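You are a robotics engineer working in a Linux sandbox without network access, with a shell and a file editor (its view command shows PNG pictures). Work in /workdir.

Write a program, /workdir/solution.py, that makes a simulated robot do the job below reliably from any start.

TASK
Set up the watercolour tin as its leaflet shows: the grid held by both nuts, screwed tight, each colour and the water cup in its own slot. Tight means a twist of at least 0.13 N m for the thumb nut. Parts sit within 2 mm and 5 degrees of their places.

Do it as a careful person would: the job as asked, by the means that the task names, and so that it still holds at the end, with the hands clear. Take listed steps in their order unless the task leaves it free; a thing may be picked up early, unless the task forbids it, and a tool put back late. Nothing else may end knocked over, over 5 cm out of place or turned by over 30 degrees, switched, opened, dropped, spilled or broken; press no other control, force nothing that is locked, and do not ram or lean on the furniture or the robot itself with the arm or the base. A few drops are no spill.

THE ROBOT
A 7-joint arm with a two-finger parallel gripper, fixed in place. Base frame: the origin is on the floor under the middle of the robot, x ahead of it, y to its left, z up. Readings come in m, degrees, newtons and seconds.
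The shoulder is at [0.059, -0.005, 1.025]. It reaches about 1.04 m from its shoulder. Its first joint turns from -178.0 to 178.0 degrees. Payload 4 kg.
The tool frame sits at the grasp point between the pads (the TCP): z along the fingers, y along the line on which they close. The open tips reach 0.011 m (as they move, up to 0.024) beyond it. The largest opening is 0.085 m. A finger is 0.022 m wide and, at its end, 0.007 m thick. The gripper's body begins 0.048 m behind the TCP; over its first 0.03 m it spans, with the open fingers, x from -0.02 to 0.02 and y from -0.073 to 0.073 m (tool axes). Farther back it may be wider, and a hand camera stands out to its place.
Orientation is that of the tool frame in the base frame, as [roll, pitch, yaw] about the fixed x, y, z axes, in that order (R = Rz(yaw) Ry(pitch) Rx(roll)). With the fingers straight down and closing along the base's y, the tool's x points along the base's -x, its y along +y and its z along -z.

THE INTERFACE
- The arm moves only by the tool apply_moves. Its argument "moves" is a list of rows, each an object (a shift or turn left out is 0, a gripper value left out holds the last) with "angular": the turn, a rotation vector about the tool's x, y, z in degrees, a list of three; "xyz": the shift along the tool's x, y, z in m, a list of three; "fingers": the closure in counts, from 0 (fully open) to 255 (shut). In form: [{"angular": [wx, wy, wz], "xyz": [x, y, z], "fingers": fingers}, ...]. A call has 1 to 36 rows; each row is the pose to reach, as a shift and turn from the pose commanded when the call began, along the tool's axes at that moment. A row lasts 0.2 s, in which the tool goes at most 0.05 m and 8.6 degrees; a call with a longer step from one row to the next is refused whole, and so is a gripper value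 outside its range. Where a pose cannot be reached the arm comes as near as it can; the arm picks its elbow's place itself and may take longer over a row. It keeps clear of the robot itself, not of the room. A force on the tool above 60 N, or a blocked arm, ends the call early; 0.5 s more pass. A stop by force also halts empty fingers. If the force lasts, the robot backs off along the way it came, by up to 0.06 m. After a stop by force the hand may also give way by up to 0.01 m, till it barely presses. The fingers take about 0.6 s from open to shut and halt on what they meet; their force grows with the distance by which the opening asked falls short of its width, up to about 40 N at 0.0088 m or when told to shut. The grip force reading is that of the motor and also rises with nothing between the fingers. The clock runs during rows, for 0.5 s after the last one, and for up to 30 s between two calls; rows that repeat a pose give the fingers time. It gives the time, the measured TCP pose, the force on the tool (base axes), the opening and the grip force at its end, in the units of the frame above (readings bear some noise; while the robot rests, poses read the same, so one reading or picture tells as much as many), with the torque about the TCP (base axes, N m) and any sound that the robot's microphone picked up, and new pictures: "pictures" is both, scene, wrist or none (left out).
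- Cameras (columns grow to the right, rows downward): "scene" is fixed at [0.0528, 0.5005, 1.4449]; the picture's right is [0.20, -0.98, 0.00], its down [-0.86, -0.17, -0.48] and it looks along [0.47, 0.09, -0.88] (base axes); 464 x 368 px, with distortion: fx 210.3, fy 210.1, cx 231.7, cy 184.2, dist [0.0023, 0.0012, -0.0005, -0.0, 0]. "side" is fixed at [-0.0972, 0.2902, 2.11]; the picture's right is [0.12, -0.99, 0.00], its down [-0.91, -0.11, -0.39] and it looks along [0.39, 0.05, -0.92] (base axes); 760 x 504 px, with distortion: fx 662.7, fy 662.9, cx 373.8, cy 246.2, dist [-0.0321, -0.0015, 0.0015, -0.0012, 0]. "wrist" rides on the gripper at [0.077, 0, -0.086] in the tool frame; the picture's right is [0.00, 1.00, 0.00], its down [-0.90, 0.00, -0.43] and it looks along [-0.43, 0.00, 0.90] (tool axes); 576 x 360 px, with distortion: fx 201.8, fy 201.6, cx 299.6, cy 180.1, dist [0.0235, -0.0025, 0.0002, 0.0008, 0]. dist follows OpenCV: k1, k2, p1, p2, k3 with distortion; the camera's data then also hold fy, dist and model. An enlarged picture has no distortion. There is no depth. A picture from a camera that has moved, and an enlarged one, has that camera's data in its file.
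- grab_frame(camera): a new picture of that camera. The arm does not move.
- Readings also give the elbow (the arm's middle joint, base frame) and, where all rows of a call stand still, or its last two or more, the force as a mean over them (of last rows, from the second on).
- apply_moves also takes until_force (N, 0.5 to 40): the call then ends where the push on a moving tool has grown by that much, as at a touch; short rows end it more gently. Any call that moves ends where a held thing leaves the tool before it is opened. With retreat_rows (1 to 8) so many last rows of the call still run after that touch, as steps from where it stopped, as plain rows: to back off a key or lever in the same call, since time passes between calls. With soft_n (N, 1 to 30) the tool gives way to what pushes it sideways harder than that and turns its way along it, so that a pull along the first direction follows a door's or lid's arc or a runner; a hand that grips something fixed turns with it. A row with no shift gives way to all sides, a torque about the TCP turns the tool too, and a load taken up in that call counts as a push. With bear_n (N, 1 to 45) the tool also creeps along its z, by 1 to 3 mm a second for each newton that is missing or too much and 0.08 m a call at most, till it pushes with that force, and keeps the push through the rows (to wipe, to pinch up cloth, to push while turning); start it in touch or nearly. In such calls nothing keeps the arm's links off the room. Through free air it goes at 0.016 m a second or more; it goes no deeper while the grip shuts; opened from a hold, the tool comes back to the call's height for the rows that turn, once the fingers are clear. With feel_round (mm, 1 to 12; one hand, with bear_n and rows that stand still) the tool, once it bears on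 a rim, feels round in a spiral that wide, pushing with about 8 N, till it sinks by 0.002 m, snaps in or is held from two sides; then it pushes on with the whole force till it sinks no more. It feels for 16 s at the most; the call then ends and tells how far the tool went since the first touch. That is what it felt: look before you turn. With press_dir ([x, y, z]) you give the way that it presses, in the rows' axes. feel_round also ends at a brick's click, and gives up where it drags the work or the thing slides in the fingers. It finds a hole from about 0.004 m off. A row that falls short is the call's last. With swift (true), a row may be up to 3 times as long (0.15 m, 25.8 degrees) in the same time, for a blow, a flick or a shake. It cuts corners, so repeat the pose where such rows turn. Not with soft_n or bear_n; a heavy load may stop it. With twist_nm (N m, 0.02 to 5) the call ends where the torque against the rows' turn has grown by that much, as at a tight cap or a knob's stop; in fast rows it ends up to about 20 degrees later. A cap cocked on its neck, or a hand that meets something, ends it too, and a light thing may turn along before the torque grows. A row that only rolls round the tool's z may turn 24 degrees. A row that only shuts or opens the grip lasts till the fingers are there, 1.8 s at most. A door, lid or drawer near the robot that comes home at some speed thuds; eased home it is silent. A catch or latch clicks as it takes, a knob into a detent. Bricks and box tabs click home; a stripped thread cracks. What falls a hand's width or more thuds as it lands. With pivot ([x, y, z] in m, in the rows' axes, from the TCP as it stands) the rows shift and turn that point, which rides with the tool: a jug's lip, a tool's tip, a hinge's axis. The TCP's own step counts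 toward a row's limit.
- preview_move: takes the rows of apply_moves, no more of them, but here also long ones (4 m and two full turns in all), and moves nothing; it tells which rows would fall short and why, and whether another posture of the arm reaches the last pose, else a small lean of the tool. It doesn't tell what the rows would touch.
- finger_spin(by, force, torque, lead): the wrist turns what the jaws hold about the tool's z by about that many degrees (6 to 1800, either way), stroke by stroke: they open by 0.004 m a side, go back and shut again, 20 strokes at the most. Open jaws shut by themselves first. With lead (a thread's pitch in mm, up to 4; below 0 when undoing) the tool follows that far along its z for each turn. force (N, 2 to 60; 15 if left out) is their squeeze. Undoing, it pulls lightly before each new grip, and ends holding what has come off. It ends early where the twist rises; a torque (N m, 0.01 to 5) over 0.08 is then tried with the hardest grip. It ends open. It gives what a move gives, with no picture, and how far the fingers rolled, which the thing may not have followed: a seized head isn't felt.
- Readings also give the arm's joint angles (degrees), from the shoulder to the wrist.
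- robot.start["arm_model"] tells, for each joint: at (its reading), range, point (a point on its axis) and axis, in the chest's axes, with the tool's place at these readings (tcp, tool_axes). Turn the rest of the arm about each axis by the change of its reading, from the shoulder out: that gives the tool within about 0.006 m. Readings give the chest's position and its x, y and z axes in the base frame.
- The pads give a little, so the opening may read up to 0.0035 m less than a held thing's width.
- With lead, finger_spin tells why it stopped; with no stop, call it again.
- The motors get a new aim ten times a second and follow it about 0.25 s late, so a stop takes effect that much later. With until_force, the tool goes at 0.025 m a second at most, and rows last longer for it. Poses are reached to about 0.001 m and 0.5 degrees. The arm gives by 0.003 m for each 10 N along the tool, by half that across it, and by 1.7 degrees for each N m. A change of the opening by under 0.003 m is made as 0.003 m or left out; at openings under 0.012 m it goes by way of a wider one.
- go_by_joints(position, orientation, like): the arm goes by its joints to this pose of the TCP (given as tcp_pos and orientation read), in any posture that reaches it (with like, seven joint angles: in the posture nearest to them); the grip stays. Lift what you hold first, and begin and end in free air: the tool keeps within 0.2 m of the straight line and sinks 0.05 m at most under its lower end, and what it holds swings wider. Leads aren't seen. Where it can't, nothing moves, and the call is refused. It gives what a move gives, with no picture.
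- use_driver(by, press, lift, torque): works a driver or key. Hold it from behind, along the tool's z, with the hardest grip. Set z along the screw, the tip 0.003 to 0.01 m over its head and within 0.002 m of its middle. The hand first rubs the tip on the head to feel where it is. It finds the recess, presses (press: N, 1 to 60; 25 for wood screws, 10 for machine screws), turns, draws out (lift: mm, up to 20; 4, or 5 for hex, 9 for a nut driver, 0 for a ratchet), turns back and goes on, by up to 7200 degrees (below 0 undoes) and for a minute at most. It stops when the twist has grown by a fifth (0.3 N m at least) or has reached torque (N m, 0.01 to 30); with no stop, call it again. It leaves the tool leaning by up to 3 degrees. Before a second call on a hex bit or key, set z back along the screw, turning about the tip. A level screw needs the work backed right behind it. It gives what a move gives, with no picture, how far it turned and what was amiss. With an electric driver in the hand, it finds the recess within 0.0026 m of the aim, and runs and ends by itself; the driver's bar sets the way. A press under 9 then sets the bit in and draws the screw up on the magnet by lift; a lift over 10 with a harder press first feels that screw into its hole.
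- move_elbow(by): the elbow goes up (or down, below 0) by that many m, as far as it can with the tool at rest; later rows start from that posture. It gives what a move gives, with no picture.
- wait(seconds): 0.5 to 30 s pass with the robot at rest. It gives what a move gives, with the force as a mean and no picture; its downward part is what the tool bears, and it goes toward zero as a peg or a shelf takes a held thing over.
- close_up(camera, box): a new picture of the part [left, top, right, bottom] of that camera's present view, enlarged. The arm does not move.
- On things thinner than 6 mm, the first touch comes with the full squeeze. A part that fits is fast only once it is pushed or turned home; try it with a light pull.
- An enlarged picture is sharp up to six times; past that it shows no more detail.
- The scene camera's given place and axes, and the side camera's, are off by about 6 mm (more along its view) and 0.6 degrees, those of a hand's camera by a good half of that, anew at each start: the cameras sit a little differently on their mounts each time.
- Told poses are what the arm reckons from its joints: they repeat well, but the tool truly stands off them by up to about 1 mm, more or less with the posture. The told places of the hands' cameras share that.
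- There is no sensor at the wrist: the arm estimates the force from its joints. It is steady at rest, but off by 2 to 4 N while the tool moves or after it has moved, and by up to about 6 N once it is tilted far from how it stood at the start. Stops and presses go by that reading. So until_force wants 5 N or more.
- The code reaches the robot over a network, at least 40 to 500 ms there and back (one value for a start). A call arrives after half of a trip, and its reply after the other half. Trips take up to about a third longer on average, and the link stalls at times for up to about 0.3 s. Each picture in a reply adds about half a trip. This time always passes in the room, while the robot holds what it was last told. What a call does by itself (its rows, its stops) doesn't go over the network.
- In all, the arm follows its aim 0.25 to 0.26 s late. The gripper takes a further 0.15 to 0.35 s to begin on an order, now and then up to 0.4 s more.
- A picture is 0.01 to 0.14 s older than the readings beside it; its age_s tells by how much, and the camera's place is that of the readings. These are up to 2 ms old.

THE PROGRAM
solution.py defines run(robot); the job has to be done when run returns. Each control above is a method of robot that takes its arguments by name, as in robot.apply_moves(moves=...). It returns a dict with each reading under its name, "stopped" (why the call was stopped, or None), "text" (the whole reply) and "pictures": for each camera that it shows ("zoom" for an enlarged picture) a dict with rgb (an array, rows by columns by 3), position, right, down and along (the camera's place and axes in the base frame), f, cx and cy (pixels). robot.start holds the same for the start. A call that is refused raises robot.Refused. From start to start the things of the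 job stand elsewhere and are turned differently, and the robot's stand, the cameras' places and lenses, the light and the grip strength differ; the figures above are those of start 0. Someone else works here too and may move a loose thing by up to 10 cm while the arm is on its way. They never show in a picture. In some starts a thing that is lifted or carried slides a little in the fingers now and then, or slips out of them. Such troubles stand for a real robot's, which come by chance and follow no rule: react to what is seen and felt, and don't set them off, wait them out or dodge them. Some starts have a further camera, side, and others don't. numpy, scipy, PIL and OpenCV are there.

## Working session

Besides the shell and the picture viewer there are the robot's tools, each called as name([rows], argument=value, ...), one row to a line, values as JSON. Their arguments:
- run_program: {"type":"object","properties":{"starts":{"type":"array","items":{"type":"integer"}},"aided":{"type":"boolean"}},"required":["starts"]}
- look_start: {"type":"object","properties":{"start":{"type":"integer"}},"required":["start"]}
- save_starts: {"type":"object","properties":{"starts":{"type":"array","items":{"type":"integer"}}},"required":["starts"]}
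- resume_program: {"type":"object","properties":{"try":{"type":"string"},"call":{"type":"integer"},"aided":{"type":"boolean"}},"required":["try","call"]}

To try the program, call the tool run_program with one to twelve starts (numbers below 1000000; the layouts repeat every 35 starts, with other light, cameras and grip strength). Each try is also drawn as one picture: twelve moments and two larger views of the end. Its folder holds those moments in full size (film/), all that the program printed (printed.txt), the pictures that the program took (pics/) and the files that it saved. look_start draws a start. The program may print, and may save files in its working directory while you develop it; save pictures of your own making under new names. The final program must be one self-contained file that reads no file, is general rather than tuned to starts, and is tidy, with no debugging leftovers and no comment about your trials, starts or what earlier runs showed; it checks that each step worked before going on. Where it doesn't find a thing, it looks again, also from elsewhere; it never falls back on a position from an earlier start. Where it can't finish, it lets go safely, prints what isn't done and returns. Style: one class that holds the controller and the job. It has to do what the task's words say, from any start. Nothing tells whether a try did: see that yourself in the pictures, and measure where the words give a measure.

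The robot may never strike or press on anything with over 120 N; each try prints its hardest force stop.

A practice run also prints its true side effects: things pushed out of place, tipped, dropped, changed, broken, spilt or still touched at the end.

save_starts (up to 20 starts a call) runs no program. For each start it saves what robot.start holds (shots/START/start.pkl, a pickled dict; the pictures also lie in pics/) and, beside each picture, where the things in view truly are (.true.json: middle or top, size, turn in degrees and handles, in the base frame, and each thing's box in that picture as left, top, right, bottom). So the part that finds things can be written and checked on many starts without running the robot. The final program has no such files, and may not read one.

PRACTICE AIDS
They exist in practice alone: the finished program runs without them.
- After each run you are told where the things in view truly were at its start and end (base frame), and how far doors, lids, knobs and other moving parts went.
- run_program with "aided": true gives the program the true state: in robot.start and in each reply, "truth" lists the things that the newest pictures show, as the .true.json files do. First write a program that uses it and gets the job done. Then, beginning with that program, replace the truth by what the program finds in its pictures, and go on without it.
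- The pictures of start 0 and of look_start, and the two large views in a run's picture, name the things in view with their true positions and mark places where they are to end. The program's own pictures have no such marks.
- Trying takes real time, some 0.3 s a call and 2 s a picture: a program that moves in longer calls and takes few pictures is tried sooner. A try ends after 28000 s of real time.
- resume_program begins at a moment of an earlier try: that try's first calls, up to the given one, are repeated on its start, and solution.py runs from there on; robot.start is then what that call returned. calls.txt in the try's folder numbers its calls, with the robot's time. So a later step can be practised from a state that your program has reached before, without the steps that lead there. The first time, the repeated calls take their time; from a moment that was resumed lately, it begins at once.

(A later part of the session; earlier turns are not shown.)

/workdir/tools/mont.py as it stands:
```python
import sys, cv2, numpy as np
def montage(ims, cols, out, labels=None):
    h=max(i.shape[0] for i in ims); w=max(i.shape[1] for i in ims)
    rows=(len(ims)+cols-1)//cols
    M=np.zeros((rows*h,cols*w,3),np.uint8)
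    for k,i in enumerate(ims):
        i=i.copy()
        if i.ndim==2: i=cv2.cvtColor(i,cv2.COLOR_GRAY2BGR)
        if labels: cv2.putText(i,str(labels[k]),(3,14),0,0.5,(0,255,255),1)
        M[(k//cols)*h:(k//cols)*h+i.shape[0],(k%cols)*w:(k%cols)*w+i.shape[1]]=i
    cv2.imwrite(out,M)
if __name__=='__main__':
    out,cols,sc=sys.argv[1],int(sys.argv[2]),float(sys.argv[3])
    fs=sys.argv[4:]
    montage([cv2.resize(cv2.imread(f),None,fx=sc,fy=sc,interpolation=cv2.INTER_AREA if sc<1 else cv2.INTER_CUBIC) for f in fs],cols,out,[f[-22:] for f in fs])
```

run_program(starts=[14,23,35,45,36,38,41,48], aided=true)

```text
start 14: the program ran to its end; ended at 3393 s after 1792 calls; force stops 0; side effects: none; picture: runs/027_start14/film.png
truly, at the start (base frame, m): studio paint tin middle [0.369, 0.346, 0.749], turned -45.0 degrees; pan grid middle [0.157, 0.579, 0.76], turned -48.0 degrees; water cup middle [-0.039, 0.584, 0.761], turned 27.0 degrees; yellow paint pan middle [0.456, 0.463, 0.748], turned -19.0 degrees; orange paint pan middle [0.562, 0.062, 0.757], turned 108.0 degrees; red paint pan middle [0.691, 0.123, 0.757], turned 129.0 degrees; pink paint pan middle [0.481, 0.025, 0.757], turned 43.0 degrees; purple paint pan middle [0.694, 0.023, 0.748], turned -151.0 degrees; blue paint pan middle [0.589, 0.295, 0.757], turned 21.0 degrees; teal paint pan middle [0.667, 0.16, 0.757], turned -130.0 degrees; green paint pan middle [0.752, 0.08, 0.748], turned 121.0 degrees; brown paint pan middle [0.638, 0.097, 0.757], turned -56.0 degrees; black paint pan middle [0.514, 0.088, 0.757], turned -2.0 degrees; thumb nut middle [0.044, 0.455, 0.747], turned 143.0 degrees; thumb nut middle [0.192, 0.368, 0.747], turned 63.0 degrees; watercolour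 tin leaflet middle [0.556, 0.559, 0.873], turned -44.0 degrees
truly, at the end (base frame, m): studio paint tin middle [0.37, 0.347, 0.749], turned -45.0 degrees; pan grid middle [0.37, 0.347, 0.755], turned -45.0 degrees; water cup middle [-0.039, 0.584, 0.761], turned 27.0 degrees; yellow paint pan middle [0.346, 0.42, 0.752], turned -45.0 degrees; orange paint pan middle [0.37, 0.396, 0.752], turned 135.0 degrees; red paint pan middle [0.394, 0.372, 0.752], turned 135.0 degrees; pink paint pan middle [0.418, 0.348, 0.752], turned 135.0 degrees; purple paint pan middle [0.628, 0.103, 0.774], turned -169.0 degrees; blue paint pan middle [0.589, 0.295, 0.757], turned 21.0 degrees; teal paint pan middle [0.667, 0.16, 0.757], turned -130.0 degrees; green paint pan middle [0.752, 0.08, 0.748], turned 121.0 degrees; brown paint pan middle [0.638, 0.097, 0.757], turned -56.0 degrees; black paint pan middle [0.514, 0.088, 0.757], turned -2.0 degrees; thumb nut middle [0.446, 0.27, 0.757], turned 86.0 degrees; thumb nut middle [0.293, 0.423, 0.757], turned 45.0 degrees; watercolour tin leaflet middle [0.556, 0.559, 0.873], turned -44.0 degrees
Setback at the right nut: the nut slipped out of the fingers.
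Setback at the purple pan: the pan slipped out of the fingers.
Setback at the purple pan: the pan is not where it was.
Setback at the purple pan: the fingers met something above the pan.
Setback at the purple pan: the pan is not where it was.
Setback at the purple pan: the pan is not where it was.
Setback at the purple pan: the pan is not where it was.
Setback at the purple pan: the pan is not where it was.
Setback at the purple pan: the cup is not where it was.
Not done: purple pan, blue pan, teal pan, green pan, brown pan, black pan, water cup

start 23: the program ran to its end; ended at 1918 s after 732 calls; force stops 0; side effects: none; picture: runs/027_start23/film.png
truly, at the start (base frame, m): studio paint tin middle [0.404, 0.381, 0.749], turned -47.0 degrees; pan grid middle [0.187, 0.603, 0.76], turned -45.0 degrees; water cup middle [0.027, 0.593, 0.763], turned 12.0 degrees; yellow paint pan middle [0.595, 0.086, 0.757], turned -19.0 degrees; orange paint pan middle [0.673, -0.067, 0.748], turned 101.0 degrees; red paint pan middle [0.578, -0.015, 0.757], turned 163.0 degrees; pink paint pan middle [0.736, 0.261, 0.748], turned 157.0 degrees; purple paint pan middle [0.37, 0.234, 0.748], turned -89.0 degrees; blue paint pan middle [0.397, 0.154, 0.752], turned -10.0 degrees; teal paint pan middle [0.547, 0.206, 0.757], turned -87.0 degrees; green paint pan middle [0.603, 0.241, 0.757], turned -175.0 degrees; brown paint pan middle [0.665, 0.126, 0.757], turned -53.0 degrees; black paint pan middle [0.302, 0.281, 0.748], turned 58.0 degrees; thumb nut middle [0.129, 0.416, 0.747], turned 90.0 degrees; thumb nut middle [0.194, 0.346, 0.747], turned -142.0 degrees; grid board middle [0.164, 0.58, 0.744], turned -45.0 degrees
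truly, at the end (base frame, m): studio paint tin middle [0.405, 0.38, 0.749], turned -48.0 degrees; pan grid middle [0.405, 0.38, 0.755], turned -48.0 degrees; water cup middle [0.404, 0.38, 0.758], turned -48.0 degrees; yellow paint pan middle [0.385, 0.454, 0.752], turned -48.0 degrees; orange paint pan middle [0.408, 0.428, 0.752], turned 132.0 degrees; red paint pan middle [0.431, 0.404, 0.752], turned 132.0 degrees; pink paint pan middle [0.454, 0.379, 0.752], turned 132.0 degrees; purple paint pan middle [0.477, 0.352, 0.752], turned -48.0 degrees; blue paint pan middle [0.333, 0.408, 0.752], turned -48.0 degrees; teal paint pan middle [0.356, 0.382, 0.752], turned -48.0 degrees; green paint pan middle [0.379, 0.357, 0.752], turned 132.0 degrees; brown paint pan middle [0.401, 0.332, 0.752], turned -48.0 degrees; black paint pan middle [0.425, 0.306, 0.752], turned 132.0 degrees; thumb nut middle [0.477, 0.3, 0.757], turned 64.0 degrees; thumb nut middle [0.332, 0.46, 0.757], turned 46.0 degrees; watercolour tin leaflet middle [0.571, 0.562, 0.873], turned -49.0 degrees
Setback at the grid: the fingers missed the grid.
Setback at the left nut: the nut slipped out of the fingers.
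Setback at the red pan: the pan slipped out of the fingers.
The tin is set up.

start 35: the program ran to its end; ended at 3000 s after 1282 calls; force stops 0; side effects: none; picture: runs/027_start35/film.png
truly, at the start (base frame, m): studio paint tin middle [0.43, 0.496, 0.749], turned -44.0 degrees; pan grid middle [0.223, 0.709, 0.76], turned -45.0 degrees; water cup middle [0.111, 0.634, 0.763], turned 41.0 degrees; yellow paint pan middle [0.697, 0.349, 0.757], turned 175.0 degrees; orange paint pan middle [0.442, 0.323, 0.748], turned -59.0 degrees; red paint pan middle [0.636, 0.429, 0.757], turned 42.0 degrees; pink paint pan middle [0.636, 0.184, 0.757], turned 102.0 degrees; purple paint pan middle [0.682, 0.285, 0.757], turned 7.0 degrees; blue paint pan middle [0.526, 0.286, 0.757], turned -156.0 degrees; teal paint pan middle [0.495, 0.162, 0.748], turned -130.0 degrees; green paint pan middle [0.752, 0.194, 0.753], turned -142.0 degrees; brown paint pan middle [0.7, 0.232, 0.757], turned -53.0 degrees; black paint pan middle [0.569, 0.37, 0.757], turned -176.0 degrees; thumb nut middle [0.189, 0.558, 0.756], turned 82.0 degrees; thumb nut middle [0.321, 0.416, 0.747], turned -171.0 degrees
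truly, at the end (base frame, m): studio paint tin middle [0.423, 0.499, 0.749], turned -44.0 degrees; pan grid middle [0.422, 0.499, 0.755], turned -45.0 degrees; water cup middle [0.106, 0.637, 0.763], turned 40.0 degrees; yellow paint pan middle [0.398, 0.572, 0.752], turned -45.0 degrees; orange paint pan middle [0.422, 0.548, 0.752], turned -45.0 degrees; red paint pan middle [0.446, 0.524, 0.752], turned -45.0 degrees; pink paint pan middle [0.471, 0.501, 0.752], turned 135.0 degrees; purple paint pan middle [0.495, 0.477, 0.752], turned -45.0 degrees; blue paint pan middle [0.349, 0.522, 0.752], turned 135.0 degrees; teal paint pan middle [0.373, 0.499, 0.752], turned -45.0 degrees; green paint pan middle [0.398, 0.475, 0.752], turned 135.0 degrees; brown paint pan middle [0.422, 0.451, 0.752], turned -45.0 degrees; black paint pan middle [0.445, 0.434, 0.758], turned 137.0 degrees; thumb nut middle [0.346, 0.574, 0.757], turned -15.0 degrees; thumb nut middle [0.5, 0.423, 0.757], turned 178.0 degrees; grid board middle [0.195, 0.686, 0.744], turned -46.0 degrees
Setback at the left nut: the left nut is not on its stud.
Setback at the left nut: the tin is not where it was.
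Setback at the left nut: the left nut is not on its stud.
Setback at the left nut: the nut slipped out of the fingers.
Setback at the left nut: the nut slipped out of the fingers.
Setback at the left nut: the nut slipped out of the fingers.
Setback at the red pan: the pan slipped out of the fingers.
Setback at the red pan: the pan slipped out of the fingers.
Setback at the teal pan: the cup is not where it was.
Setback at the black pan: there is no way to grip the black pan.
Setback at the black pan: there is no way to grip the black pan.
Setback at the black pan: there is no way to grip the black pan.
Setback at the black pan: there is no way to grip the black pan.
Setback at the black pan: there is no way to grip the black pan.
Setback at the black pan: there is no way to grip the black pan.
Setback at the black pan: there is no way to grip the black pan.
Not done: black pan, water cup

start 45: the program ran to its end; ended at 1375 s after 610 calls; force stops 0; side effects: none; picture: runs/027_start45/film.png
truly, at the start (base frame, m): studio paint tin middle [0.511, 0.417, 0.749], turned -45.0 degrees; pan grid middle [0.299, 0.642, 0.76], turned -44.0 degrees; water cup middle [0.176, 0.54, 0.759], turned -150.0 degrees; yellow paint pan middle [0.574, 0.088, 0.753], turned 110.0 degrees; orange paint pan middle [0.507, 0.192, 0.754], turned 75.0 degrees; red paint pan middle [0.803, 0.34, 0.748], turned -134.0 degrees; pink paint pan middle [0.597, 0.244, 0.757], turned -154.0 degrees; purple paint pan middle [0.852, 0.209, 0.757], turned -132.0 degrees; blue paint pan middle [0.681, 0.066, 0.757], turned 85.0 degrees; teal paint pan middle [0.82, 0.055, 0.748], turned -173.0 degrees; green paint pan middle [0.665, 0.228, 0.757], turned 48.0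 degrees; brown paint pan middle [0.767, 0.158, 0.757], turned -52.0 degrees; black paint pan middle [0.433, 0.331, 0.748], turned 37.0 degrees; thumb nut middle [0.271, 0.525, 0.756], turned 95.0 degrees; thumb nut middle [0.35, 0.375, 0.747], turned 78.0 degrees; grid board middle [0.276, 0.618, 0.744], turned -44.0 degrees
truly, at the end (base frame, m): studio paint tin middle [0.51, 0.416, 0.749], turned -46.0 degrees; pan grid middle [0.511, 0.417, 0.755], turned -46.0 degrees; water cup middle [0.511, 0.416, 0.758], turned -46.0 degrees; yellow paint pan middle [0.488, 0.49, 0.752], turned 134.0 degrees; orange paint pan middle [0.512, 0.466, 0.752], turned 134.0 degrees; red paint pan middle [0.536, 0.441, 0.752], turned 134.0 degrees; pink paint pan middle [0.56, 0.417, 0.752], turned 134.0 degrees; purple paint pan middle [0.584, 0.393, 0.752], turned -46.0 degrees; blue paint pan middle [0.437, 0.441, 0.752], turned 134.0 degrees; teal paint pan middle [0.461, 0.417, 0.752], turned -46.0 degrees; green paint pan middle [0.485, 0.392, 0.752], turned 134.0 degrees; brown paint pan middle [0.51, 0.368, 0.752], turned -45.0 degrees; black paint pan middle [0.533, 0.344, 0.752], turned -46.0 degrees; thumb nut middle [0.585, 0.339, 0.757], turned 0.0 degrees; thumb nut middle [0.434, 0.494, 0.757], turned 45.0 degrees; watercolour tin leaflet middle [0.663, 0.599, 0.873], turned -45.0 degrees
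The tin is set up.

start 36: the program ran to its end; ended at 1855 s after 702 calls; force stops 0; side effects: none; picture: runs/027_start36/film.png
truly, at the start (base frame, m): studio paint tin middle [0.475, 0.382, 0.749], turned -45.0 degrees; pan grid middle [0.257, 0.616, 0.76], turned -45.0 degrees; water cup middle [0.071, 0.601, 0.761], turned -169.0 degrees; yellow paint pan middle [0.786, 0.052, 0.748], turned 70.0 degrees; orange paint pan middle [0.717, 0.05, 0.757], turned 68.0 degrees; red paint pan middle [0.518, 0.51, 0.748], turned -78.0 degrees; pink paint pan middle [0.389, 0.244, 0.748], turned -124.0 degrees; purple paint pan middle [0.663, 0.317, 0.757], turned 70.0 degrees; blue paint pan middle [0.62, 0.044, 0.757], turned 99.0 degrees; teal paint pan middle [0.684, 0.205, 0.757], turned -140.0 degrees; green paint pan middle [0.82, 0.136, 0.754], turned -111.0 degrees; brown paint pan middle [0.731, 0.126, 0.757], turned -53.0 degrees; black paint pan middle [0.739, 0.181, 0.757], turned 47.0 degrees; thumb nut middle [0.135, 0.484, 0.747], turned 138.0 degrees; thumb nut middle [0.31, 0.386, 0.747], turned -67.0 degrees; pan board middle [0.655, 0.155, 0.744], turned -45.0 degrees
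truly, at the end (base frame, m): studio paint tin middle [0.475, 0.382, 0.749], turned -45.0 degrees; pan grid middle [0.475, 0.382, 0.755], turned -45.0 degrees; water cup middle [0.475, 0.382, 0.758], turned -45.0 degrees; yellow paint pan middle [0.451, 0.455, 0.752], turned -45.0 degrees; orange paint pan middle [0.476, 0.431, 0.752], turned 134.0 degrees; red paint pan middle [0.5, 0.407, 0.752], turned 136.0 degrees; pink paint pan middle [0.524, 0.383, 0.752], turned -45.0 degrees; purple paint pan middle [0.548, 0.359, 0.752], turned -45.0 degrees; blue paint pan middle [0.402, 0.406, 0.752], turned 135.0 degrees; teal paint pan middle [0.427, 0.382, 0.752], turned -45.0 degrees; green paint pan middle [0.451, 0.358, 0.752], turned -45.0 degrees; brown paint pan middle [0.475, 0.333, 0.752], turned -44.0 degrees; black paint pan middle [0.498, 0.309, 0.752], turned 134.0 degrees; thumb nut middle [0.551, 0.306, 0.757], turned -170.0 degrees; thumb nut middle [0.398, 0.458, 0.757], turned -92.0 degrees; pan board middle [0.655, 0.155, 0.744], turned -45.0 degrees
The tin is set up.

start 38: the program ran to its end; ended at 3311 s after 1844 calls; force stops 0; side effects: none; picture: runs/027_start38/film.png
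truly, at the start (base frame, m): studio paint tin middle [0.371, 0.479, 0.749], turned -44.0 degrees; pan grid middle [0.152, 0.709, 0.76], turned -45.0 degrees; water cup middle [-0.007, 0.672, 0.762], turned -134.0 degrees; yellow paint pan middle [0.685, 0.087, 0.748], turned -104.0 degrees; orange paint pan middle [0.531, 0.108, 0.757], turned 62.0 degrees; red paint pan middle [0.328, 0.328, 0.748], turned -165.0 degrees; pink paint pan middle [0.591, 0.352, 0.757], turned 35.0 degrees; purple paint pan middle [0.71, 0.475, 0.748], turned 169.0 degrees; blue paint pan middle [0.684, 0.249, 0.757], turned 130.0 degrees; teal paint pan middle [0.648, 0.307, 0.757], turned 134.0 degrees; green paint pan middle [0.272, 0.375, 0.748], turned 127.0 degrees; brown paint pan middle [0.63, 0.232, 0.757], turned -53.0 degrees; black paint pan middle [0.541, 0.237, 0.757], turned 85.0 degrees; thumb nut middle [0.003, 0.586, 0.747], turned -65.0 degrees; thumb nut middle [0.183, 0.545, 0.756], turned -103.0 degrees; pan board middle [0.553, 0.262, 0.744], turned -45.0 degrees
truly, at the end (base frame, m): studio paint tin middle [0.369, 0.479, 0.749], turned -44.0 degrees; pan grid middle [0.369, 0.479, 0.755], turned -44.0 degrees; water cup middle [0.368, 0.476, 0.764], turned 127.0 degrees; yellow paint pan middle [0.344, 0.552, 0.752], turned 136.0 degrees; orange paint pan middle [0.369, 0.528, 0.752], turned 136.0 degrees; red paint pan middle [0.393, 0.504, 0.752], turned 136.0 degrees; pink paint pan middle [0.417, 0.48, 0.752], turned -45.0 degrees; purple paint pan middle [0.442, 0.456, 0.752], turned 136.0 degrees; blue paint pan middle [0.295, 0.502, 0.752], turned 136.0 degrees; teal paint pan middle [0.32, 0.477, 0.752], turned 135.0 degrees; green paint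 pan middle [0.344, 0.454, 0.752], turned 136.0 degrees; brown paint pan middle [0.368, 0.43, 0.752], turned -44.0 degrees; black paint pan middle [0.393, 0.406, 0.752], turned 136.0 degrees; thumb nut middle [0.446, 0.403, 0.757], turned -24.0 degrees; thumb nut middle [0.291, 0.554, 0.757], turned -139.0 degrees; watercolour tin leaflet middle [0.543, 0.666, 0.873], turned -45.0 degrees
Setback at the right nut: the cup is not where it was.
Setback at the yellow pan: the pan is not where it was.
Setback at the purple pan: it found no way there; nothing moved.
Setback at the water cup: the cup is not where it was.
Setback at the water cup: the cup is not where it was.
Setback at the water cup: the cup is not where it was.
Setback at the water cup: the cup is not where it was.
Setback at the water cup: the pan is not where it was.
Setback at the water cup: the cup is not where it was.
Setback at the water cup: the cup is not where it was.
Not done: water cup

start 41: the program ran to its end; ended at 1568 s after 679 calls; force stops 0; side effects: none; picture: runs/027_start41/film.png
truly, at the start (base frame, m): studio paint tin middle [0.404, 0.382, 0.749], turned -45.0 degrees; pan grid middle [0.187, 0.603, 0.76], turned -45.0 degrees; water cup middle [0.051, 0.5, 0.751], turned 164.0 degrees; yellow paint pan middle [0.525, 0.233, 0.757], turned -131.0 degrees; orange paint pan middle [0.377, 0.212, 0.748], turned 43.0 degrees; red paint pan middle [0.591, 0.362, 0.748], turned -43.0 degrees; pink paint pan middle [0.399, 0.11, 0.748], turned 51.0 degrees; purple paint pan middle [0.216, 0.304, 0.748], turned 45.0 degrees; blue paint pan middle [0.692, 0.168, 0.757], turned 50.0 degrees; teal paint pan middle [0.552, 0.018, 0.757], turned 126.0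 degrees; green paint pan middle [0.635, -0.081, 0.748], turned 6.0 degrees; brown paint pan middle [0.665, 0.126, 0.757], turned -53.0 degrees; black paint pan middle [0.728, 0.197, 0.757], turned 33.0 degrees; thumb nut middle [0.159, 0.363, 0.747], turned -107.0 degrees; thumb nut middle [0.234, 0.351, 0.747], turned 6.0 degrees; grid board middle [0.164, 0.58, 0.744], turned -45.0 degrees
truly, at the end (base frame, m): studio paint tin middle [0.404, 0.38, 0.749], turned -45.0 degrees; pan grid middle [0.404, 0.379, 0.755], turned -45.0 degrees; water cup middle [0.404, 0.379, 0.758], turned -45.0 degrees; yellow paint pan middle [0.38, 0.452, 0.752], turned -45.0 degrees; orange paint pan middle [0.404, 0.428, 0.752], turned -45.0 degrees; red paint pan middle [0.428, 0.404, 0.752], turned -45.0 degrees; pink paint pan middle [0.453, 0.38, 0.752], turned 135.0 degrees; purple paint pan middle [0.477, 0.356, 0.752], turned 135.0 degrees; blue paint pan middle [0.331, 0.403, 0.752], turned 135.0 degrees; teal paint pan middle [0.355, 0.379, 0.752], turned -45.0 degrees; green paint pan middle [0.379, 0.355, 0.752], turned -45.0 degrees; brown paint pan middle [0.402, 0.331, 0.752], turned -45.0 degrees; black paint pan middle [0.427, 0.307, 0.752], turned -45.0 degrees; thumb nut middle [0.48, 0.303, 0.757], turned -146.0 degrees; thumb nut middle [0.328, 0.457, 0.757], turned 40.0 degrees; pan board middle [0.588, 0.156, 0.744], turned -45.0 degrees
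Setback at the grid: the grid slipped out of the fingers.
The tin is set up.

start 48: the program ran to its end; ended at 1902 s after 846 calls; force stops 0; side effects: none; picture: runs/027_start48/film.png
truly, at the start (base frame, m): studio paint tin middle [0.433, 0.418, 0.749], turned -49.0 degrees; pan grid middle [0.223, 0.643, 0.76], turned -44.0 degrees; water cup middle [0.065, 0.559, 0.751], turned 148.0 degrees; yellow paint pan middle [0.542, 0.183, 0.757], turned 99.0 degrees; orange paint pan middle [0.765, 0.048, 0.748], turned 111.0 degrees; red paint pan middle [0.587, 0.269, 0.757], turned -85.0 degrees; pink paint pan middle [0.745, 0.202, 0.757], turned 129.0 degrees; purple paint pan middle [0.557, 0.078, 0.757], turned -13.0 degrees; blue paint pan middle [0.627, 0.354, 0.757], turned -84.0 degrees; teal paint pan middle [0.75, 0.32, 0.748], turned -116.0 degrees; green paint pan middle [0.39, 0.258, 0.748], turned 76.0 degrees; brown paint pan middle [0.7, 0.162, 0.757], turned -53.0 degrees; black paint pan middle [0.615, 0.014, 0.757], turned 154.0 degrees; thumb nut middle [0.196, 0.453, 0.747], turned -46.0 degrees; thumb nut middle [0.248, 0.384, 0.747], turned 165.0 degrees; grid board middle [0.2, 0.619, 0.744], turned -44.0 degrees
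truly, at the end (base frame, m): studio paint tin middle [0.431, 0.418, 0.749], turned -49.0 degrees; pan grid middle [0.431, 0.419, 0.755], turned -49.0 degrees; water cup middle [0.431, 0.419, 0.758], turned 130.0 degrees; yellow paint pan middle [0.414, 0.493, 0.752], turned 131.0 degrees; orange paint pan middle [0.436, 0.468, 0.752], turned 131.0 degrees; red paint pan middle [0.458, 0.442, 0.752], turned -49.0 degrees; pink paint pan middle [0.48, 0.416, 0.752], turned 131.0 degrees; purple paint pan middle [0.502, 0.39, 0.752], turned -50.0 degrees; blue paint pan middle [0.361, 0.448, 0.752], turned -49.0 degrees; teal paint pan middle [0.383, 0.422, 0.752], turned 131.0 degrees; green paint pan middle [0.404, 0.396, 0.752], turned 131.0 degrees; brown paint pan middle [0.427, 0.371, 0.752], turned -49.0 degrees; black paint pan middle [0.45, 0.345, 0.752], turned -49.0 degrees; thumb nut middle [0.502, 0.336, 0.757], turned -139.0 degrees; thumb nut middle [0.361, 0.5, 0.757], turned 138.0 degrees; watercolour tin leaflet middle [0.596, 0.61, 0.873], turned -40.0 degrees
Setback at the orange pan: the pan is not where it was.
Setback at the purple pan: the pan slipped out of the fingers.
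Setback at the purple pan: the pan is not where it was.
Setback at the black pan: the pan slipped out of the fingers.
Setback at the water cup: the cup slipped out of the fingers.
The tin is set up.
```

```bash
cd /workdir; for s in 14 38; do echo == $s; awk '/!!!/ {p=1} p' runs/027_start$s/log.txt | sed -n "/$([ $s = 14 ] && echo 'purple pan the pan slipped' || echo 'DROP water')/,\$p" | grep 'observe\|!!!\|pinch\|set_down\|score 0.[5-9].*\[\(6[23][0-9]\.[0-9]* *\(9\|10\)[0-9]\.\|3[67][0-9]\.[0-9]* *4[78][0-9]\)' | cut -c1-128 | head -19; done
```

```text
== 14
391 1087s trouble !!! purple pan the pan slipped out of the fingers | stopped in row 5: the held thing left the tool; the comman
406 1113s sighting pan score 0.88 tilt 7 [626.96 104.19 758.23] [0.49 0.34 0.64] v191
525 1315s observe cup score 0.43 tilt 159 moved [ 2.38 -0.78 -7.53] low 733.2  v302
527 1318s observe cup score 0.53 tilt 158 moved [ 0.87  0.35 -3.3 ] low 737.7  v303
529 1321s observe pan score 0.47 tilt 92 moved [ 3.35 -4.4  -0.58] low 750.9 [0.51 0.5  0.49] v304
531 1324s observe pan score 0.38 tilt 88 moved [ -1.64   2.52 -10.83] low 742.5 [0.52 0.51 0.5 ] v305
533 1328s observe cup score 0.42 tilt 151 moved [14.07 -7.14  9.01] low 746.6  v306
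535 1331s observe cup score 0.41 tilt 88 moved [-1.43  7.63  3.19] low 748.8  v307
537 1334s observe pan score 0.48 tilt 154 moved [16.73  1.29  2.09] low 746.7 [1. 1. 1.] v308
539 1337s observe pan score 0.50 tilt 159 moved [18.    0.08 -1.23] low 744.6 [1. 1. 1.] v309
541 1340s observe cup score 0.51 tilt 89 moved [11.27 -3.7   4.73] low 749.0  v310
543 1344s observe cup score 0.50 tilt 92 moved [-0.08  0.09 -0.23] low 749.0  v311
545 1347s observe pan score 0.46 tilt 12 moved [ 3.19 -0.85 -7.49] low 748.2 [0.97 0.36 0.34] v312
547 1350s observe pan score 0.56 tilt 30 moved [2.86 0.67 5.19] low 758.2 [0.87 0.26 0.24] v313
549 1353s observe pan score 0.54 tilt 148 moved [-12.2    1.46   5.09] low 747.6 [1. 1. 1.] v314
551 1357s observe pan score 0.52 tilt 170 moved [-0.82 -0.76 -0.22] low 753.3 [1. 1. 1.] v315
553 1360s observe pan score 0.73 tilt 2 moved [ 0.07  2.44 -8.08] low 746.1 [1.08 0.66 0.84] v316
555 1363s observe pan score 0.81 tilt 4 moved [-0.66  0.89 -3.09] low 742.7 [0.99 0.54 0.71] v317
557 1366s observe pan score 0.58 tilt 148 moved [ 8.37 12.15 -2.02] low 747.2 [1. 1. 1.] v318
== 38
720 1710s trouble !!! water cup forced drop | None
748 1750s sighting cup score 0.65 tilt 166 [374.3  480.98 773.55]  v335
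752 1750s sighting cup score 0.70 tilt 164 [373.05 477.95 771.48]  v339
756 1750s sighting cup score 0.58 tilt 156 [369.81 483.28 772.44]  v343
778 1791s sighting cup score 0.69 tilt 162 [373.39 482.49 766.71]  v364
779 1791s sighting cup score 0.71 tilt 165 [371.06 479.92 765.31]  v365
780 1791s sighting pan score 0.68 tilt 165 [370.01 485.99 757.58] [1. 1. 1.] v366
829 1864s observe pan score 0.47 tilt 89 moved [-0.98 -1.38 -2.11] low 747.0 [0.97 0.95 0.9 ] v413
831 1866s observe pan score 0.62 tilt 169 moved [ -3.45   8.38 -11.2 ] low 746.0 [1. 1. 1.] v414
833 1869s observe pan score 0.45 tilt 153 moved [-0.57 -4.31  4.14] low 745.6 [1. 1. 1.] v415
835 1871s observe pan score 0.66 tilt 160 moved [ 0.04  0.03 -0.05] low 742.5 [1. 1. 1.] v416
837 1874s observe cup score 0.47 tilt 152 moved [-1.03  9.34  3.36] low 746.6  v417
839 1876s observe cup score 0.58 tilt 149 moved [-6.49  9.62 10.25] low 745.9  v418
841 1879s observe pan score 0.52 tilt 148 moved [13.08  4.08 -3.32] low 738.6 [1. 1. 1.] v419
843 1882s observe pan score 0.53 tilt 169 moved [-1.71  0.89 -4.07] low 740.6 [1. 1. 1.] v420
845 1885s observe pan score 0.80 tilt 0 moved [ 3.66  4.16 -3.26] low 743.4 [0.36 0.46 0.81] v421
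847 1887s observe pan score 0.81 tilt 1 moved [ 0.34 -0.54  1.27] low 744.4 [0.27 0.36 0.67] v422
849 1891s observe cup score 0.40 tilt 87 moved [-4.47  4.73  7.86] low 747.1  v423
851 1894s observe cup score 0.44 tilt 162 moved [ 2.41 -8.06  6.54] low 753.1  v424
```

```bash
cd /workdir && grep -A3 -B1 'sighting cup score 0.65 tilt 166' runs/027_start38/log.txt | head -3 | cut -c1-100; grep -B4 '!!!' runs/027_start14/log.txt | sed -n '/pan is not where/,$p' | grep 'observe\|!!!' | sed -n 1,12p | cut -c1-120; grep -B3 -m1 'no way to grip' runs/027_start35/log.txt | cut -c1-120; grep -B4 'not on its stud\|tin is not where' runs/027_start35/log.txt | grep -v 'sighting\|search' | cut -c1-120
```

```text
747 1750s sighting cup score 0.48 tilt 149 [334.03 512.93 766.13]  v334
748 1750s sighting cup score 0.65 tilt 166 [374.3  480.98 773.55]  v335
749 1750s sighting pan score 0.54 tilt 5 [323.93 479.32 758.56] [0.37 0.69 0.69] v336
599 1433s trouble !!! purple pan the pan is not where it was | None
786 1730s observe pan score 0.54 tilt 165 moved [ 2.4  -1.32  4.63] low 751.9 [1. 1. 1.] v488
788 1733s observe nut score 0.45 tilt 67 moved [ 0.92 -1.34  1.91] low 749.6  v489
790 1736s observe nut score 0.47 tilt 127 moved [-0.67  1.12 -1.82] low 745.8  v490
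792 1741s observe pan score 0.60 tilt 9 moved [-5.44 -9.92  1.36] low 747.9 [0.36 0.2  0.49] v491
795 1748s trouble !!! purple pan the fingers met something above the pan | None
999 2078s observe nut score 0.39 tilt 126 moved [-1.83  1.52 -3.38] low 745.5  v649
1001 2083s observe pan score 0.58 tilt 10 moved [ -5.85 -13.29   2.89] low 748.0 [0.33 0.19 0.46] v650
1004 2092s observe pan score 0.67 tilt 7 moved [ 0.49 17.01 -1.27] low 747.8 [0.38 0.2  0.53] v651
1006 2095s observe pan score 0.44 tilt 8 moved [-4.59  2.66  0.3 ] low 747.7 [0.38 0.22 0.54] v652
1006 2095s trouble !!! purple pan the pan is not where it was | None
1194 2407s observe nut score 0.91 tilt 0 moved [ 0.16 -0.2   0.56] low 749.0  v800
1102 2672s observe pan score 0.98 tilt 0 moved [0.01 0.06 0.1 ] low 751.0 [0.21 0.21 0.21] v538
1104 2679s observe pan score 0.88 tilt 1 moved [-0.02  0.07 -0.13] low 750.5 [0.18 0.18 0.17] v539
1106 2686s observe pan score 0.97 tilt 0 moved [-0.    0.01  0.  ] low 750.9 [0.21 0.21 0.21] v540
1106 2686s trouble !!! black pan there is no way to grip the black pan | None
114 221s error [  0.53  -0.42  12.61  -0.35  -0.28 -27.52] F [1.3, 0.4, 6.5] 
115 243s spin ['fingers rolled: 170.0', 'strokes: 2', 'stopped: the grip shut on nothing'] the grip shut on nothing
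119 247s grid score 0.73 41 change [ 1.49  0.01  0.18  0.   -0.   -0.07] v062
119 247s placed left nut score 0.09 [ 0.11  0.32  3.85  2.46 -1.16 -0.02] v063
119 247s trouble !!! left nut the left nut is not on its stud | None
--
185 365s error [ -0.55   0.59  11.79   0.1    0.07 -45.02] F [-1.2, 1.0, 1.2] stopped
186 382s error [  0.76   0.66  12.09   0.38   0.74 -45.42] F [1.9, 3.5, 6.1] 
187 405s spin ['fingers rolled: 170.0', 'strokes: 2', 'stopped: the grip shut on nothing'] the grip shut on nothing
191 409s grid score 0.20 42 change [ 1.61 -0.55  0.35 -0.    0.    0.21] v098
191 409s trouble !!! left nut the tin is not where it was | None
--
228 470s observe nut score 0.96 tilt 1 moved [0.05 0.05 0.31] low 747.7  v124
230 472s observe nut score 0.93 tilt 1 moved [ 0.49 -0.77  2.03] low 749.7  v125
232 475s grid score 0.75 41 change [ 2.15 -0.49 -0.27  0.   -0.    0.06] v126
232 475s placed left nut score 0.24 [ 0.2   0.12 -0.23 -1.42 -0.13  0.01] v127
232 475s trouble !!! left nut the left nut is not on its stud | None
```

```bash
cd /workdir && sed -n '/^1[01][0-9] \|^18[0-9] /p' runs/027_start35/log.txt | grep 'hold\|error\|pinch\|grid score' | cut -c1-120; python3 tools/mont.py view/m1.png 3 0.52 runs/027_start38/v335*.jpg runs/027_start35/v540*.jpg runs/027_start14/v650*.jpg runs/027_start35/v061*.jpg runs/027_start35/v063*.jpg runs/027_start35/v098*.jpg
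```

```text
107 194s pinch nut final cost -10 open 0.036 gap 0.0216 f 14 lean/roll [-0. -1.  0.] 42.0 err [ 0.61 -1.02  1.19  0.25  
111 200s hold score 0.96 pos [-0.04  0.14 19.05] change [ 0.72  0.14 -0.62] [-0.59 -0.28  0.03] v060
111 200s grid score 0.71 48 change [-0.04 -0.84 -0.55  0.   -0.    0.03] v061
112 202s error [  0.19   0.13  12.51  -0.79  -0.59 -26.22] F [0.8, -1.7, 6.7] 
113 204s error [  0.3    0.1   12.61  -0.91  -0.52 -26.22] F [0.6, -0.6, 1.7] stopped
114 221s error [  0.53  -0.42  12.61  -0.35  -0.28 -27.52] F [1.3, 0.4, 6.5] 
119 247s grid score 0.73 41 change [ 1.49  0.01  0.18  0.   -0.   -0.07] v062
183 361s hold score 1.00 pos [-0.36 -0.03 19.94] change [ 0.03 -0.03 -0.78] [ 0.23 -0.31 -0.  ] v096
183 361s grid score 0.69 45 change [ 1.53 -1.23 -0.48 -0.   -0.    0.01] v097
184 364s error [ -0.62   0.73  11.79  -0.09  -0.01 -45.03] F [-2.0, -0.2, 5.0] 
185 365s error [ -0.55   0.59  11.79   0.1    0.07 -45.02] F [-1.2, 1.0, 1.2] stopped
186 382s error [  0.76   0.66  12.09   0.38   0.74 -45.42] F [1.9, 3.5, 6.1] 
```

```bash
cd /workdir && wc -l src/*.py && ls runs | tail -12 && cat tools/build.sh
```

```text
  100 src/a_geom.py
  141 src/b_shapes.py
  129 src/c_fit.py
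  205 src/d_find.py
  112 src/e_hand.py
   77 src/f_grip.py
  176 src/g_search.py
  786 src/y_job.py
    4 src/z_run.py
 1730 total
026_start35
026_start45
026_start47
026_start57
027_start14
027_start23
027_start35
027_start36
027_start38
027_start41
027_start45
027_start48
#!/bin/bash
cd /workdir
if [ "$1" = final ]; then cat src/*.py | grep -v 'self\.note(' > solution.py; else cat src/[a-y]_*.py dev/debug.py dev/$1.py > solution.py; fi
python3 -m py_compile solution.py
```

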